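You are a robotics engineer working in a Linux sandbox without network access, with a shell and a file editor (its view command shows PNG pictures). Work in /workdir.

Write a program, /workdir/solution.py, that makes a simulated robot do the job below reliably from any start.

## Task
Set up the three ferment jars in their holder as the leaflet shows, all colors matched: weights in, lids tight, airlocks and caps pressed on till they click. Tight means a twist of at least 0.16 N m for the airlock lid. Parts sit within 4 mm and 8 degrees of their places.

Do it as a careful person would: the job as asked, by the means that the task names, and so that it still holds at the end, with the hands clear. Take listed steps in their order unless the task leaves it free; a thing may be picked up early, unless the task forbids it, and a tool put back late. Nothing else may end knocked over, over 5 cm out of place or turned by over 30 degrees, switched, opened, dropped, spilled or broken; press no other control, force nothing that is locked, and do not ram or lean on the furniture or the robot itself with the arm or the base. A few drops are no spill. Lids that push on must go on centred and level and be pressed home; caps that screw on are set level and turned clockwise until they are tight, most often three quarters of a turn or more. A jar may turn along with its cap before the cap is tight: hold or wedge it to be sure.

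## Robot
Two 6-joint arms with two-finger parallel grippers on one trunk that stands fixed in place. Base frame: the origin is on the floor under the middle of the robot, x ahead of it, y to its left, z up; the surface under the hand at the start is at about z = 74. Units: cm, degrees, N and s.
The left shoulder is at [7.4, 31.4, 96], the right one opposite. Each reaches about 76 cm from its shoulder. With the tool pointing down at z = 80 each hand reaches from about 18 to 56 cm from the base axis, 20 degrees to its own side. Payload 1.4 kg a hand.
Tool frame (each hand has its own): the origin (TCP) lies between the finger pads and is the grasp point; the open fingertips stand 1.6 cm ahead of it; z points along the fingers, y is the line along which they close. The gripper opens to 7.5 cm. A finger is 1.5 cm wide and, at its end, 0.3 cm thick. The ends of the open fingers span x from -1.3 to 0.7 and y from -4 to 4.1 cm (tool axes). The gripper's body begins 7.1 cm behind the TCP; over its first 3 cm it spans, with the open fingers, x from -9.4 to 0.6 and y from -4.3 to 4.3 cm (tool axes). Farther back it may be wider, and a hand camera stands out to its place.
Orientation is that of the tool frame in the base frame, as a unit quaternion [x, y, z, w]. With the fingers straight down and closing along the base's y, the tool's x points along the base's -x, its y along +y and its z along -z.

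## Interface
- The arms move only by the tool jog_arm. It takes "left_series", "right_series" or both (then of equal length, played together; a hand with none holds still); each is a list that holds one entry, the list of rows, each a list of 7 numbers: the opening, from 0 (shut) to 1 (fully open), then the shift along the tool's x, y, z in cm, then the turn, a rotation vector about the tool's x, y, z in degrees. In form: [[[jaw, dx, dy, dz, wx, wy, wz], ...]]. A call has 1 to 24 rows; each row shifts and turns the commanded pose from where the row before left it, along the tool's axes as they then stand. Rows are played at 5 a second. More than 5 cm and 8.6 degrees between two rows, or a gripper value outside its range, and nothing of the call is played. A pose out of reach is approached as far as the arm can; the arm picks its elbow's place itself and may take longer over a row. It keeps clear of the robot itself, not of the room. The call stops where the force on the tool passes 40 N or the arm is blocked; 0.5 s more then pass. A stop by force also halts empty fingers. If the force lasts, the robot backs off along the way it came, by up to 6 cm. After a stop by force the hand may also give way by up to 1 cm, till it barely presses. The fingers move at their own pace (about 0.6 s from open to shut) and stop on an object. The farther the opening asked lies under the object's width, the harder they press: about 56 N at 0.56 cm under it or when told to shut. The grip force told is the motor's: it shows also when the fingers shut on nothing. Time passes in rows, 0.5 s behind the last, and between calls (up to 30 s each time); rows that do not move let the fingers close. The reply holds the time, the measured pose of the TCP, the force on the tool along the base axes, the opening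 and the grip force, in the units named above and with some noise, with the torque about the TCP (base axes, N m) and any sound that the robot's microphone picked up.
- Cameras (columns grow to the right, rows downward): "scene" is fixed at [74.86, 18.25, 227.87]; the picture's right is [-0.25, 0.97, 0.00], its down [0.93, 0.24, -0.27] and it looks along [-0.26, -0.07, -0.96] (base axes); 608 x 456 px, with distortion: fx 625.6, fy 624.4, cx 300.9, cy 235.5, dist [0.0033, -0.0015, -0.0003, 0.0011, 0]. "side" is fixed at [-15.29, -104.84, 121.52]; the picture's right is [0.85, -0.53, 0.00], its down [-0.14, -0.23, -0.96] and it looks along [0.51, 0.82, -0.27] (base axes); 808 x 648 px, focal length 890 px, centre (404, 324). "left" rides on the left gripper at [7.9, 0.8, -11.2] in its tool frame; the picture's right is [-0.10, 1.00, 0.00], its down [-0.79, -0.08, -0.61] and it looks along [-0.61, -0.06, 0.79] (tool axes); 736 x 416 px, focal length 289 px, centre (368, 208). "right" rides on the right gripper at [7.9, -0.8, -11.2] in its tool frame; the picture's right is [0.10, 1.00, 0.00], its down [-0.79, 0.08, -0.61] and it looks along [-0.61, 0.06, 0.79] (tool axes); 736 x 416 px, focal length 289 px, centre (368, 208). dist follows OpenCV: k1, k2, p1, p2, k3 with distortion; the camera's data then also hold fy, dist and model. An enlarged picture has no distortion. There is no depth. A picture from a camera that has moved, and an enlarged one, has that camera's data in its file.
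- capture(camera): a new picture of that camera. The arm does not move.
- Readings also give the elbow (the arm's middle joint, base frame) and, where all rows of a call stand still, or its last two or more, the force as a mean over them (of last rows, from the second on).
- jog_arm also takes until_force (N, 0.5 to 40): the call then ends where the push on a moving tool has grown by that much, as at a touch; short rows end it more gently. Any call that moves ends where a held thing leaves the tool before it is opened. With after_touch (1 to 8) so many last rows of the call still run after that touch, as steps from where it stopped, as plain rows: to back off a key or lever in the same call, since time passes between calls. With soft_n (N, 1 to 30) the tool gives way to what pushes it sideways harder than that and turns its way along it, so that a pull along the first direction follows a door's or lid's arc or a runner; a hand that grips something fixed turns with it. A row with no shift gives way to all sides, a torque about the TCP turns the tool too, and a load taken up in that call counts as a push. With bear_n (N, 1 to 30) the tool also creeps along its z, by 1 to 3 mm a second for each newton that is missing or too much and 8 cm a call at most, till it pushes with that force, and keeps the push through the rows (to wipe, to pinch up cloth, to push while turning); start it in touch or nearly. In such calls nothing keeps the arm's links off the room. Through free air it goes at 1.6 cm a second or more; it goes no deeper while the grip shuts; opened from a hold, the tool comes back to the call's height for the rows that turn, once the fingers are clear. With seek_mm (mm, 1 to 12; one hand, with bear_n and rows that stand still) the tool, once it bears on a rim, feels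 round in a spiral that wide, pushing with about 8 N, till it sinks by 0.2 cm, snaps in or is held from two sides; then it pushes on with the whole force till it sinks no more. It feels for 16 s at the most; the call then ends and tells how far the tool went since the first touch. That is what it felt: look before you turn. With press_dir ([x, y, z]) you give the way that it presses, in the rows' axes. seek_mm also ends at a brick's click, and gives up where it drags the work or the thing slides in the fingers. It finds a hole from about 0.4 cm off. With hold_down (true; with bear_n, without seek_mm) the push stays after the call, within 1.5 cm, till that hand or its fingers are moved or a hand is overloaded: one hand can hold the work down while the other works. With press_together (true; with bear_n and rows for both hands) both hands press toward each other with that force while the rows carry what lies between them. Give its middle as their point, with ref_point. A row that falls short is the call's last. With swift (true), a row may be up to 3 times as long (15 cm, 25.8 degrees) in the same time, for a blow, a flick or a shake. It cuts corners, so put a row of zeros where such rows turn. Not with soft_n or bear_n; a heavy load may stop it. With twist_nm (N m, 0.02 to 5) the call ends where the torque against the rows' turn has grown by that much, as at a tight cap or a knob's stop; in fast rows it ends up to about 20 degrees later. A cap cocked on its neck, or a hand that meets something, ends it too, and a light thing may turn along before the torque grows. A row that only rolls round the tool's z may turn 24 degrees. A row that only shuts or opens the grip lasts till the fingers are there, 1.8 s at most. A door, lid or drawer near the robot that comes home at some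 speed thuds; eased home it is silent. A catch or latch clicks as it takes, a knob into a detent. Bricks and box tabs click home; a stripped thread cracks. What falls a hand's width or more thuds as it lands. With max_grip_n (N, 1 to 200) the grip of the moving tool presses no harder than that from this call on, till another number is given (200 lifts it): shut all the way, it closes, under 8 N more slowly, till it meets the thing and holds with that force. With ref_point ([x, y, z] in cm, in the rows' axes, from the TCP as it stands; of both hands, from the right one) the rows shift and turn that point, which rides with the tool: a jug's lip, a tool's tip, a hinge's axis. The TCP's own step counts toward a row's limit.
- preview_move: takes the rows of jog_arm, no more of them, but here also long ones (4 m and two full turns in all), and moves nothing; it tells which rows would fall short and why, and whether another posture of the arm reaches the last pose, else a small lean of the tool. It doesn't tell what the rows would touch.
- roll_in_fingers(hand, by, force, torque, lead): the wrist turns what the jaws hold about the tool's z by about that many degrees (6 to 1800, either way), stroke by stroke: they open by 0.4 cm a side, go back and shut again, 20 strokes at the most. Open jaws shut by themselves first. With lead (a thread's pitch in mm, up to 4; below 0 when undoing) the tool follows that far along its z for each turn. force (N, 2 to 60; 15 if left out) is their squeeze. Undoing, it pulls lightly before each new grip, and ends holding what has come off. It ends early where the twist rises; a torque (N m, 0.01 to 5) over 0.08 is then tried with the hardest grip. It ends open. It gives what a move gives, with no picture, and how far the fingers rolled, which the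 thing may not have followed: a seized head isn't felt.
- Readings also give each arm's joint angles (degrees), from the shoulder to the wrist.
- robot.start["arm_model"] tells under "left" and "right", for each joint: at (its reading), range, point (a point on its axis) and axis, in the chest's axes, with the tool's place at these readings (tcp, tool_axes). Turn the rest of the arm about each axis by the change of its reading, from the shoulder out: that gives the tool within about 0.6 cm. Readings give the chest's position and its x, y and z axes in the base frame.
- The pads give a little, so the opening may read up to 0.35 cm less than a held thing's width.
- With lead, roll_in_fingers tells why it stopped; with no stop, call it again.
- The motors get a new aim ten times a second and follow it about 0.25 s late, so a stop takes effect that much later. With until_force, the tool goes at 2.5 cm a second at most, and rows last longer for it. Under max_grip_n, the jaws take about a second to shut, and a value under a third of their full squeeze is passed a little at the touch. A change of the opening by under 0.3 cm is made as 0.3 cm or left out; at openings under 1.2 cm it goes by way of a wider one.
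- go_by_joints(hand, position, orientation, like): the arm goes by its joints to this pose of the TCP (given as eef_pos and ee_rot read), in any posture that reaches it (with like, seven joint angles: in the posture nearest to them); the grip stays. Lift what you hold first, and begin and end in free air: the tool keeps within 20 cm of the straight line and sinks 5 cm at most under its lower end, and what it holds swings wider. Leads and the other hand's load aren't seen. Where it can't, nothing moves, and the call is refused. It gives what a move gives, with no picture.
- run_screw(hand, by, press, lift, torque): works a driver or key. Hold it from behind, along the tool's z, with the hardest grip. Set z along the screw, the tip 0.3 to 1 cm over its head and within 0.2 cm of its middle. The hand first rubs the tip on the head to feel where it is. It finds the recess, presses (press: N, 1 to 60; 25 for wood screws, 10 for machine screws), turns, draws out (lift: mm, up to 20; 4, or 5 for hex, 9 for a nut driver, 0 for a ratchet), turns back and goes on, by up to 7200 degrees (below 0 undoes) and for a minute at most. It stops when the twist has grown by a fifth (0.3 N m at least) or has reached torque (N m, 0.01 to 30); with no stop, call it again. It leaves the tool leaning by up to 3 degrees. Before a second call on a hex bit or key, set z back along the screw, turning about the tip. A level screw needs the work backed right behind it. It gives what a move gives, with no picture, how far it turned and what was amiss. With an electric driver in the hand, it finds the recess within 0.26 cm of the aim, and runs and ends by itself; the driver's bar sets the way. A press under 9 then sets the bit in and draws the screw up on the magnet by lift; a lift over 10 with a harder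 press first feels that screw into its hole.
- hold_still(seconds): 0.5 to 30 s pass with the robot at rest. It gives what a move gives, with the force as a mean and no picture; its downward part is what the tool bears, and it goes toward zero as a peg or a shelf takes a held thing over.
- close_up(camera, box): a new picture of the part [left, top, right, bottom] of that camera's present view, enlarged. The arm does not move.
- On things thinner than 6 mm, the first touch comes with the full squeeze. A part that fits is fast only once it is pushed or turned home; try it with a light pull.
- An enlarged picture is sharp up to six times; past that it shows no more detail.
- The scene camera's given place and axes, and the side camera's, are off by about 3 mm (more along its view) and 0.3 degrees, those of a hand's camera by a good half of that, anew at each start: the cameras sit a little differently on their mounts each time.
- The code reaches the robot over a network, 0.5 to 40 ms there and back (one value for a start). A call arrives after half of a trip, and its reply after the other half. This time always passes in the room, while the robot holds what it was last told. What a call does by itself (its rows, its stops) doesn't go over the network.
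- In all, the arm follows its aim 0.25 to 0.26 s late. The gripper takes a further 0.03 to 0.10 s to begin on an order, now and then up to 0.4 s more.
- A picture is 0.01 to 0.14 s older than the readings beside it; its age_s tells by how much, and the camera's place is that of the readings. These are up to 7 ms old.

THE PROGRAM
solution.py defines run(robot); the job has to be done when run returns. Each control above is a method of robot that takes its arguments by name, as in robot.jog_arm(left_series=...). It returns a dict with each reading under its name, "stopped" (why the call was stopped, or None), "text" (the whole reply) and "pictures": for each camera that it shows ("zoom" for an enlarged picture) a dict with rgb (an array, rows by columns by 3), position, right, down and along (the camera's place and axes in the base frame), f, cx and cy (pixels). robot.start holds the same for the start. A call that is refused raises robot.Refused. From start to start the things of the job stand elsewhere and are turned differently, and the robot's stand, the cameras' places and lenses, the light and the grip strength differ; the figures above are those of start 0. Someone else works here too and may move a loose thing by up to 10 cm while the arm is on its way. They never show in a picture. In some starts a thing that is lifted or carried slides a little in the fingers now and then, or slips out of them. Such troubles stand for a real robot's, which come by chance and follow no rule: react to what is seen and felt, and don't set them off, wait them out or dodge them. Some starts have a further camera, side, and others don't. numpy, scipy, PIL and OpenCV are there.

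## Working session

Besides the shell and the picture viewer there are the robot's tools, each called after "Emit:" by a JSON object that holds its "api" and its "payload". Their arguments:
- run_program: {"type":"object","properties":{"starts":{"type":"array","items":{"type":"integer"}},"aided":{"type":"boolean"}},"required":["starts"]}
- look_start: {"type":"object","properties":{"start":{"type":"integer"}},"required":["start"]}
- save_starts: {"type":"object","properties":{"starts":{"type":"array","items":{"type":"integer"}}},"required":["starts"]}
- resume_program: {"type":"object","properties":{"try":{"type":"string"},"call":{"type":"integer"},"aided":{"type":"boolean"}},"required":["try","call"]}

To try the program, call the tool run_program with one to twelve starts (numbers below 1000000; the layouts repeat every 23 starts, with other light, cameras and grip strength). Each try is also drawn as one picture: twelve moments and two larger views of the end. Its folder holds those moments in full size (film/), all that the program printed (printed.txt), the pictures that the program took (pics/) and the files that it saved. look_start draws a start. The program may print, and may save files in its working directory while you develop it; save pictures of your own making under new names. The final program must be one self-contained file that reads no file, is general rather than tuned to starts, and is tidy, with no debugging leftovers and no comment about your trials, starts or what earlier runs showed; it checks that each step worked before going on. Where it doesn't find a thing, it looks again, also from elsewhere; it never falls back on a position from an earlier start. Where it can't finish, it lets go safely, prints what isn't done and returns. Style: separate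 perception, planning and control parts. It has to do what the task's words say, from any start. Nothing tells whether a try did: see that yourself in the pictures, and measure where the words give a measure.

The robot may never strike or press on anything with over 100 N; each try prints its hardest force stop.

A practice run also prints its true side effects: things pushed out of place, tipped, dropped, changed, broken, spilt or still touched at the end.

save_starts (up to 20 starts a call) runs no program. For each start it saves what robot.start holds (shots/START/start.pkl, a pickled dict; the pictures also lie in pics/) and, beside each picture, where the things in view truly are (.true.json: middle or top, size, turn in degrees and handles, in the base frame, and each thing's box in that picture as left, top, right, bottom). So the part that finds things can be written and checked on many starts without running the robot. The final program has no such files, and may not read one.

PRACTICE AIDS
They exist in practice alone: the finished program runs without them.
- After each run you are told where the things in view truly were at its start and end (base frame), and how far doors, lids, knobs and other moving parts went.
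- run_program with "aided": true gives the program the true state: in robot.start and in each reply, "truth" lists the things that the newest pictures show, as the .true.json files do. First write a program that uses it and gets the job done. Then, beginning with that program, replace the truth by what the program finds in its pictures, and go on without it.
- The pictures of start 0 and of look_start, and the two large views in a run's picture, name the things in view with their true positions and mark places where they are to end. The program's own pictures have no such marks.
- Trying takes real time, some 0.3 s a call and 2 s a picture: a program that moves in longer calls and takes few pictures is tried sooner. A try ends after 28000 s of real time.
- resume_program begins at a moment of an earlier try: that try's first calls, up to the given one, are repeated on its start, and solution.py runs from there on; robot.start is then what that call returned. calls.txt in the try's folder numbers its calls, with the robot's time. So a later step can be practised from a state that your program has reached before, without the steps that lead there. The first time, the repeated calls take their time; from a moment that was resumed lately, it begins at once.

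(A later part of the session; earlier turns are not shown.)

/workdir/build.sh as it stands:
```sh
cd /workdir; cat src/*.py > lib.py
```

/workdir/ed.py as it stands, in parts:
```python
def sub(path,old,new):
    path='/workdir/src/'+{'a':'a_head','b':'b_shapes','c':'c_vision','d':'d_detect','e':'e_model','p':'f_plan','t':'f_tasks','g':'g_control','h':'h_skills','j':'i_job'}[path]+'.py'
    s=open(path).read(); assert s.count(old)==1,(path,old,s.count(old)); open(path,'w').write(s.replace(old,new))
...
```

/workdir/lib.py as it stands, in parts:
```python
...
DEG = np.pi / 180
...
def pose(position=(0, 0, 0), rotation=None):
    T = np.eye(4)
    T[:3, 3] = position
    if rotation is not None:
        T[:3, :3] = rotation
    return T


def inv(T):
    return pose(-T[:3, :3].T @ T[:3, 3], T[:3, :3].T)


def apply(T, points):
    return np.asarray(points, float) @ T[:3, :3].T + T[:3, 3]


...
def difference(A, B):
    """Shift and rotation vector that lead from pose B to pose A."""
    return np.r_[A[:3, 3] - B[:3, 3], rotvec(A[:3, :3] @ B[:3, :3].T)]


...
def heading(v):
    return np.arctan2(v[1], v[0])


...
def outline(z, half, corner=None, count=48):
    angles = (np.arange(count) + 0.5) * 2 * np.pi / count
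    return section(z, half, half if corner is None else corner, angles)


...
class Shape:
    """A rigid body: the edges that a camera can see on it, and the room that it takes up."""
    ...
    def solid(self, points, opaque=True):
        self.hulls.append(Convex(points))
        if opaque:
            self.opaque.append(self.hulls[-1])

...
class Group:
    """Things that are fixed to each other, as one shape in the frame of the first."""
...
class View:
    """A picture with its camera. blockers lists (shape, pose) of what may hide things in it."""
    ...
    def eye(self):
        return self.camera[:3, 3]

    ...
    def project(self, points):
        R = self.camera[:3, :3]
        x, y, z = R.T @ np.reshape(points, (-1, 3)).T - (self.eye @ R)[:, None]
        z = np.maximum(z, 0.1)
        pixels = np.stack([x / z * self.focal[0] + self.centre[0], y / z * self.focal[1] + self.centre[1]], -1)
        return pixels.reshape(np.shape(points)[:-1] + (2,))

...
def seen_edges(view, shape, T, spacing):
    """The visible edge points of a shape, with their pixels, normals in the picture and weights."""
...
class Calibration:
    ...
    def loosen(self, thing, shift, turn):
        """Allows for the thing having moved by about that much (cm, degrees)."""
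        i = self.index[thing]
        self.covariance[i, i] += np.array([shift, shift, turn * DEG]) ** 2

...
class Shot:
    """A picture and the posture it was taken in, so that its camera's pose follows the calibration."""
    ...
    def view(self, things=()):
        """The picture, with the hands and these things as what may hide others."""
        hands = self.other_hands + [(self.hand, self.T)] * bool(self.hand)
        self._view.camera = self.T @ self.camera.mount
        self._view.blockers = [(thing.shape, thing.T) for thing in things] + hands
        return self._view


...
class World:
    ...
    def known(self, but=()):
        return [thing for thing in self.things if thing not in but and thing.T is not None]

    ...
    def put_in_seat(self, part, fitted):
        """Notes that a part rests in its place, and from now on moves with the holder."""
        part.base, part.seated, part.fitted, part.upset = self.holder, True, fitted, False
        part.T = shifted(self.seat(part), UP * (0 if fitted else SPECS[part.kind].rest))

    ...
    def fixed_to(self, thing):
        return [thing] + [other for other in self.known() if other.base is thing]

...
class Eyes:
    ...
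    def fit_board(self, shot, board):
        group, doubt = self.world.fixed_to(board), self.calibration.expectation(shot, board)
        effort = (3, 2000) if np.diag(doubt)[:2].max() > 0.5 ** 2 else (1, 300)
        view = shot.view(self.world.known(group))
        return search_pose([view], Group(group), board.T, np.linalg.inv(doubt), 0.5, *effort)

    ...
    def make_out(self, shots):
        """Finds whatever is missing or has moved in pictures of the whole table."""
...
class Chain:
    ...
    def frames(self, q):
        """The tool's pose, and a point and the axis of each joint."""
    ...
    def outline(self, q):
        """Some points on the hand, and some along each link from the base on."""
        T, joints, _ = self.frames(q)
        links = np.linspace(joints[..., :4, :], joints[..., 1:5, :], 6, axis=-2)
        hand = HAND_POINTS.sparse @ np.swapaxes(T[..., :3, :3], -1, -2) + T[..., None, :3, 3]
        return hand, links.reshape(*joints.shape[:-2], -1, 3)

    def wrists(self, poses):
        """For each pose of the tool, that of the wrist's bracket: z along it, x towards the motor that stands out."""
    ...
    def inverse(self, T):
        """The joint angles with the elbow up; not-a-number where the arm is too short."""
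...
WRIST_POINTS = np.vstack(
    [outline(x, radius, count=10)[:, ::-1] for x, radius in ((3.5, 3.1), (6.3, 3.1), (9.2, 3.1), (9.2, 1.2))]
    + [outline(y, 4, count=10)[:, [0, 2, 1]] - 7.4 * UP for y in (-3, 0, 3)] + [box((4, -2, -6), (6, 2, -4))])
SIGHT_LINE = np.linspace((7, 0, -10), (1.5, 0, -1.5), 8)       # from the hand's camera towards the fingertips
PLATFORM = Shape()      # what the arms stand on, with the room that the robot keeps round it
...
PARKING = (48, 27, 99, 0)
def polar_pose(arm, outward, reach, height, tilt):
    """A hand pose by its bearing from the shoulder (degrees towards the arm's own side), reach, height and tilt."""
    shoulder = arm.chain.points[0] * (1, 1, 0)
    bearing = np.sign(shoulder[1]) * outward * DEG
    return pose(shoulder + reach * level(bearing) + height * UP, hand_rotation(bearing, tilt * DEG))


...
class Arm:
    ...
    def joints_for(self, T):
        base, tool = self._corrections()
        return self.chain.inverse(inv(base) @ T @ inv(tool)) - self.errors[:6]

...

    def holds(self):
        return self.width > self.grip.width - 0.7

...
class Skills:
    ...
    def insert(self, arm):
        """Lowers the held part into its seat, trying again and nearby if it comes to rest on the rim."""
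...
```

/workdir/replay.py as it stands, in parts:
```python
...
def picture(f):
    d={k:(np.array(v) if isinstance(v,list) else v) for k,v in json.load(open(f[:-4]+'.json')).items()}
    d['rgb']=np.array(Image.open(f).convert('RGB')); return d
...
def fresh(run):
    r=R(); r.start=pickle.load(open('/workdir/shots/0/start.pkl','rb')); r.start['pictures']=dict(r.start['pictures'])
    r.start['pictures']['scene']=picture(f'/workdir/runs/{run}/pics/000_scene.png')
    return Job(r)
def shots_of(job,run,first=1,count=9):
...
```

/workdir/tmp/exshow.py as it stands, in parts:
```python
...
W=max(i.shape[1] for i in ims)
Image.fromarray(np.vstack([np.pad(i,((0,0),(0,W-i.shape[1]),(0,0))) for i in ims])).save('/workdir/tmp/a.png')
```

```bash
cd /workdir && cat ed.py; sed -n 140,215p src/b_shapes.py; grep -n "other_hands\|\.hand\b" src/*.py; cat tmp/fake.py; cat tmp/fake2.py | head -80
```

```text
def sub(path,old,new):
    path='/workdir/src/'+{'a':'a_head','b':'b_shapes','c':'c_vision','d':'d_detect','e':'e_model','p':'f_plan','t':'f_tasks','g':'g_control','h':'h_skills','j':'i_job'}[path]+'.py'
    s=open(path).read(); assert s.count(old)==1,(path,old,s.count(old)); open(path,'w').write(s.replace(old,new))
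def between(key,a,b,new):
    path='/workdir/src/'+{'a':'a_head','b':'b_shapes','c':'c_vision','d':'d_detect','e':'e_model','p':'f_plan','t':'f_tasks','g':'g_control','h':'h_skills','j':'i_job'}[key]+'.py'
    s=open(path).read(); i=s.index(a); j=s.index(b,i) if b else len(s); open(path,'w').write(s[:i]+new+s[j:])
        self.curve(outline(depth, radius))

    @functools.cache
    def creases(self, spacing):
        return np.vstack([along_line(np.vstack([line, line[:1]]), spacing, *more) for line, *more in self.curves])

    def edges(self, eye, spacing):
        """Points, tangents and weights along the edges as seen from eye, in the shape's frame."""
        rims = self.creases(spacing)
        ray, slopes = eye - rims[:, :3], rims[:, 8:]
        outward = ray[:, :1] * rims[:, 4:5] - ray[:, 1:2] * rims[:, 3:4]
        facing = np.cos(slopes) * outward + np.sin(slopes) * ray[:, 2:] > 0
        rows = [np.c_[rims[:, :6], np.where(facing[:, 0] == facing[:, 1], rims[:, 6], rims[:, 7])]]
        for low, high, normals, weight in self.walls:
            facing = (normals * (eye - low)).sum(1) > 0
            rows += [along_line(np.array([low[i], high[i]]), spacing, weight)
                     for i in np.flatnonzero(facing != np.roll(facing, 1))]
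        rows = np.vstack(rows)
        rows = rows[~self.hides(eye, rows[:, :3], -0.02)]
        return rows[:, :3], rows[:, 3:6], rows[:, 6]

    def hides(self, eye, points, margin):
        hidden = np.zeros(len(points), bool)
        for hull in self.opaque:
            hidden |= hull.hides(eye, points, margin)
        if self.cavity and eye[2] < 0:
            at_mouth = eye + (points - eye) * eye[2] / np.minimum(eye[2] - points[:, 2:], -1e-6)
            widest = np.linalg.norm([points[:, :2], at_mouth[:, :2]], axis=2).max(0)
            hidden &= (widest > self.cavity[0]) | (points[:, 2] > self.cavity[1])
        return hidden


class Group:
    """Things that are fixed to each other, as one shape in the frame of the first."""

    def __init__(self, things):
        self.members = [(thing.shape, inv(things[0].T) @ thing.T) for thing in things]

    def edges(self, eye, spacing):
        found = []
        for shape, T in self.members:
            points, tangents, weights = shape.edges(apply(inv(T), eye), spacing)
            points, seen = apply(T, points), np.ones(len(points), bool)
            for other, O in self.members:
                if O is not T:
                    seen &= ~other.hides(apply(inv(O), eye), apply(inv(O), points), 0.03)
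            found.append((points[seen], tangents[seen] @ T[:3, :3].T, weights[seen]))
        return [np.concatenate(column) for column in zip(*found)]


TABLE = 74.0
TRAY_HEIGHT = 0.8
HOLDER_SIZE = (29.0, 11.0, 1.8)
POCKETS, POCKET_FLOOR, POCKET_HALF = np.array([(-9.6, 1.2), (0, 1.2), (9.6, 1.2)]), 0.4, 2.98
LABEL_OFFSET = -3.86
BOARD_SIZES = {'holder': HOLDER_SIZE, 'jar tray': (20.0, 26.0, TRAY_HEIGHT), 'parts tray': (22.0, 26.0, TRAY_HEIGHT)}
STANDS, STAND_SEAT = ((8, -9), (8, 0), (8, 9)), 1.2


def holder_shape():
    shape = Shape()
    x, y, top = HOLDER_SIZE[0] / 2, HOLDER_SIZE[1] / 2, HOLDER_SIZE[2]
    shape.curve(rectangle(top, x, y, 0.8))
    shape.curve(rectangle(0, x, y, 0.8), 0.3)
    for pocket in POCKETS:
        shape.curve(outline(top, POCKET_HALF, 0.76) + (*pocket, 0))
        shape.curve(outline(POCKET_FLOOR, POCKET_HALF, 0.76) + (*pocket, 0), 0.3)
        shape.curve(rectangle(top, 3.13, 0.96, 0.01) + (pocket[0], LABEL_OFFSET, 0), 1.5)
        shape.paints.append((shape.curves[-1][0], 'label'))
    shape.solid(box((-x + 0.3, -y, 0), (x - 0.3, POCKETS[0, 1] - POCKET_HALF, top)))
    shape.solid(box((-x + 0.3, POCKETS[0, 1] + POCKET_HALF, 0), (x - 0.3, y, top)))
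    for left, right in zip([-x, *POCKETS[:, 0] + POCKET_HALF], [*POCKETS[:, 0] - POCKET_HALF, x]):
        shape.solid(box((left, -y + 0.3, 0), (right, y - 0.3, top)))
    return shape


src/d_detect.py:233:        if sight.shot.hand is None:
src/e_model.py:110:        play = spread(0.08, 0.2) if shot.hand else spread(0.03, 0.02)
src/e_model.py:150:        self.camera, self.q, self.hand, self._view = camera, camera.q, camera.shape, View(picture)
src/e_model.py:151:        self.other_hands = [(arm.shape, arm.T) for arm in arms if arm is not camera]
src/e_model.py:163:        hands = self.other_hands + [(self.hand, self.T)] * bool(self.hand)
src/e_model.py:417:        if strayed and all(shot.hand for shot in shots):
src/e_model.py:457:        near = [sight for sight in sights if sight.shot.hand]
"""Dry run on a kinematic stand-in with perfect perception: finds crashes in the control flow."""
import sys,pickle; sys.path.insert(0,'/workdir')
import lib
from lib import *
start=pickle.load(open('/workdir/shots/0/start.pkl','rb'))
class Fake:
    def __init__(s): s.start=start; s.job=None; s.n=0; s.tw=0; s.rows=0; s.calls=0; s.pics=0
    def reply(s,**k):
        r=dict(start); r.update(stopped=None,heard=None,text=''); r.update(k)
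        for a in s.job.arms:
            q=a.aim-a.give(UP*a.load)
            q=q-np.clip(q-a.motors,-0.8*a.FRICTION+a.PLAY,0.8*a.FRICTION-a.PLAY)
            if k.get('stopped'): q=a.motors
            T=a.chain.forward(q); j=np.zeros(7); j[a.chain.real]=q/DEG
            r[a.name+'_joint angles']=j; r[a.name+'_eef_pos']=T[:3,3]; r[a.name+'_ee_rot']=Rotation.from_matrix(T[:3,:3]).as_quat()
            w=a.opening
            if w==0:
                f=sys._getframe(2)
                while f and 'grip' not in f.f_locals: f=f.f_back
                w=(f.f_locals['grip'] if f else a.grip).width
            r[a.name+'_width']=w
        return r
    def jog_arm(s,**k):
        s.calls+=1
        for n in('left','right'):
            for row in k.get(n+'_series',[[]])[0]:
                s.rows+=1; assert np.isfinite(row).all() and np.linalg.norm(row[1:4])<5 and np.linalg.norm(row[4:])<8.6,row
        if 'twist_nm' in k:
            s.tw+=1
            if s.tw%8 in(5,6,7,0): return s.reply(stopped='the torque grew')
        return s.reply(heard='snap' if sys._getframe(2).f_code.co_name=='push' else None)
    Refused=KeyError
    def go_by_joints(s,**k): s.calls+=1; s.rows+=1; return s.reply()
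    def capture(s,camera,box=None):
        s.pics+=1; p=dict(start['pictures'][camera])
        for a in s.job.arms:
            if a.name==camera:
                C=a.chain.forward(a.motors)@a.mount; p.update(position=C[:3,3],right=C[:3,0],down=C[:3,1],along=C[:3,2])
        return dict(pictures={camera:p,'zoom':p})
    close_up=capture
lib.search_pose=lambda views,shape,mean,*a,**k: Fit(mean,np.eye(6),.6,50,0)
lib.colour_lead=lambda *a:1
Eyes.forget_moved=lambda s,x: []
_pr=lib.plan_route
def pr(arm,other,goal,points,things):
    r=_pr(arm,other,goal,points,things)
    if r is None:
        f=sys._getframe(2); print('  NOROUTE',arm.name,f.f_code.co_name,f.f_locals.get('part'),np.round(arm.q/DEG),np.round(arm.joints_for(goal)/DEG))
    return r
_ps=Skills.post_spotter
def ps(self,arm,part):
    _ps(self,arm,part)
    if not self.spotter: print('  NOSPOTTER',part)
Skills.post_spotter=ps
lib.plan_route=pr
_pt=lib.plan_turn
def pt(*a):
    h=_pt(*a); print('  turn',h.arm.name,h.grip.tilt,round(h.arc/DEG),'J3 %.0f'%(h.arm.joints_for(h.T)[2]/DEG),end=';'); return h
lib.plan_turn=pt
import time
_pa=Skills.put_away
def pa(self,arm):
    p=arm.held; b=p.T[:2,3].round(); _pa(self,arm); print('  PUTAWAY',p,arm.name,b,p.T[:2,3].round(),round(tilt_of(p.T)))
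Skills.put_away=pa
for s in sys.argv[1:]:
    t0=time.time()
    R=Fake(); job=R.job=Job(R)
    def mk(shots):
        for t,P in zip(job.world.things,pickle.load(open(f'/workdir/tmp/world{s}.pkl','rb'))):
            if t.local is None: t.T=P
    job.eyes.make_out=mk
    def lower(arm,goal,f=job.skills.lower): f(arm,goal); arm.line(goal); return 0
    job.skills.lower=lower
    try: job.work()
    except Trouble as t: print('give up',t)
    job.finish(); print(s,R.calls,'calls',R.rows,'rows',R.pics,'pics','sim %.0f s'%(R.calls*.5+R.rows*.2),'cpu %.0f'%(time.time()-t0),flush=True)
"""Dry run of righting on the kinematic stand-in."""
import sys; A=sys.argv[1:]; sys.argv=sys.argv[:1]
exec(open('/workdir/tmp/fake.py').read())
lib.colour_lead=lambda *a:1
for s in A:
    R=Fake(); job=R.job=Job(R); w=job.world
    for t,P in zip(w.things,pickle.load(open(f'/workdir/tmp/world{s}.pkl','rb'))): t.T=P
    def lower(arm,goal,f=job.skills.lower): f(arm,goal); arm.line(goal); return 0
    job.skills.lower=lower
    rng=np.random.default_rng(int(s.rstrip('t')))
    def lose(self,fallen=False):
        t=tilt_of(self.T); sp=SPECS[self.kind]; end=0 if t<sp.tipping else min(sp.tilts[1:],key=lambda o:abs(o-t))
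        self.T=shifted(min(rests(self.kind,end,5),key=lambda T:angle_between(T[:3,2],self.T[:3,2])),np.r_[self.T[:2,3],TABLE])
    Thing.lose=lose
    def ex(self,shots,part,guess): lose(part); part.upset=False; print('   examined',[s.camera.name for s in shots])
    Eyes.examine=ex
    for kind,tilt in (('jar',90),('jar',90),('lid',180),('lid',152),('cap',180),('cap',90),('weight',130)):
        part=w.parts[kind][1]; keep=part.T; part.tried.clear(); t0=time.time()
        places,_=free_places(w.known([part])); ways=rests(kind,tilt,15)
        part.T=shifted(ways[rng.integers(len(ways))],places[rng.integers(len(places))]+(rng.uniform(0,6),0,0)); out=[f'{kind} {tilt} at {part.T[:2,3].round()} axis {part.T[:2,2].round(1)}']
        part.upset=True
        for _ in range(5):
            if part.upset: job.skills.examine(part)
            if not part.overturned: break
            try: job.advance(part); out.append('%.0f@%s'%(tilt_of(part.T),part.T[:2,3].round()))
            except Trouble as t:
                out.append(str(t))
                for a in job.arms:
                    if a.held: job.skills.release(a)
        print(s,*out,'%.0fs'%(time.time()-t0),flush=True); part.T=keep
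```

```bash
cd /workdir && python - <<'E'
import sys; sys.path.insert(0,'/workdir')
from ed import sub, between
sub('p',"""SIGHT_LINE = np.linspace""","""WRIST = Shape()
WRIST.solid(WRIST_POINTS)
LINK_END = np.vstack([outline(z, radius, count=8) for z, radius in ((-3.5, 2.8), (0, 4.5), (3.5, 2.8))])
SIGHT_LINE = np.linspace""")
sub('g',"""    def holds(self):""","""    def body(self):
        \"\"\"The shapes of the hand, of the wrist and of the links behind it, each with its pose.\"\"\"
        links = Shape()
        for ends in itertools.pairwise(self.chain.frames(self.q)[1][1:5]):
            links.solid(np.vstack([end + LINK_END for end in ends]))
        return [(self.shape, self.T), (WRIST, self.chain.wrists(self.T[None])[0]), (links, np.eye(4))]

    def holds(self):""")
sub('e',"""        self.other_hands = [(arm.shape, arm.T) for arm in arms if arm is not camera]""","""        self.other_arms = [piece for arm in arms if arm is not camera for piece in arm.body()]""")
sub('e','''        """The picture, with the hands and these things as what may hide others."""
        hands = self.other_hands + [(self.hand, self.T)] * bool(self.hand)''','''        """The picture, with the arms and these things as what may hide others."""
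        arms = self.other_arms + [(self.hand, self.T)] * bool(self.hand)''')
sub('e',"""for thing in things] + hands""","""for thing in things] + arms""")
E
sh build.sh
cat > tmp/case215.py <<'E'
import sys; sys.path.insert(0,'/workdir')
from replay import *
run='037_start215'
job=fresh(run); w=job.world; eyes=job.eyes
shots=shots_of(job,run); eyes.make_out(shots)
print('holder',w.holder.T[:3,3],heading(w.holder.T[:3,0])/DEG)
for k in ('jar','weight'):
    for p in w.parts[k]: w.put_in_seat(p,True)
L,Rr=job.arms
def pose_arm(a,name):
    p=picture(f'/workdir/runs/{run}/pics/{name}.png'); a.q=a.chain.inverse(View(p).camera@inv(a.mount)); return p
L.q=L.joints_for(polar_pose(L,*PARKING))
p=pose_arm(Rr,'348_right'); Rr.width=5.3
hand=Shot(Rr,p,job.arms)
scene=Shot(eyes.scene,picture(f'/workdir/runs/{run}/pics/349_zoom.png'),job.arms)
import copy
for b in w.boards: eyes.calibration.loosen(b,0.08,0.3)
ims=[]
for name,shot in (('hand',hand),('scene',scene)):
    for links in (False,True):
        keep=shot.other_arms
        if not links: shot.other_arms=keep[::3]
        f=eyes.fit_board(shot,w.holder); print(name,links,'merit %.2f len %.0f'%(f.merit,f.length),difference(f.T,w.holder.T))
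        g=w.fixed_to(w.holder); v=shot.view(w.known(g)); im=v.rgb.copy()
        for px in seen_edges(v,Group(g),f.T,0.3)[1]: cv2.circle(im,tuple(int(x) for x in px),1,(0,255,255),-1)
        for shape,T in shot.other_arms if name=='scene' else ():
            for h in shape.hulls:
                cv2.polylines(im,[cv2.convexHull(v.project(apply(T,h.points)).astype(np.int32))],True,(255,0,0),1)
        ims.append(cv2.resize(im,(740,int(740*im.shape[0]/im.shape[1])))); shot.other_arms=keep
Image.fromarray(np.vstack([np.hstack(ims[:2]),np.hstack(ims[2:])])).save('/workdir/tmp/a.png')
E
python tmp/case215.py
```

```text
holder [51.46  3.41 74.  ] -165.86819827407317
hand False merit 0.37 len 69 [ 0.49 -0.1   0.34  0.   -0.   -0.  ]
hand True merit 0.37 len 69 [ 0.49 -0.1   0.34  0.   -0.   -0.  ]
scene False merit 0.27 len 229 [-0.06  0.03 -0.05 -0.    0.   -0.  ]
scene True merit 0.68 len 73 [-0.08  0.02 -0.01 -0.    0.   -0.  ]
```

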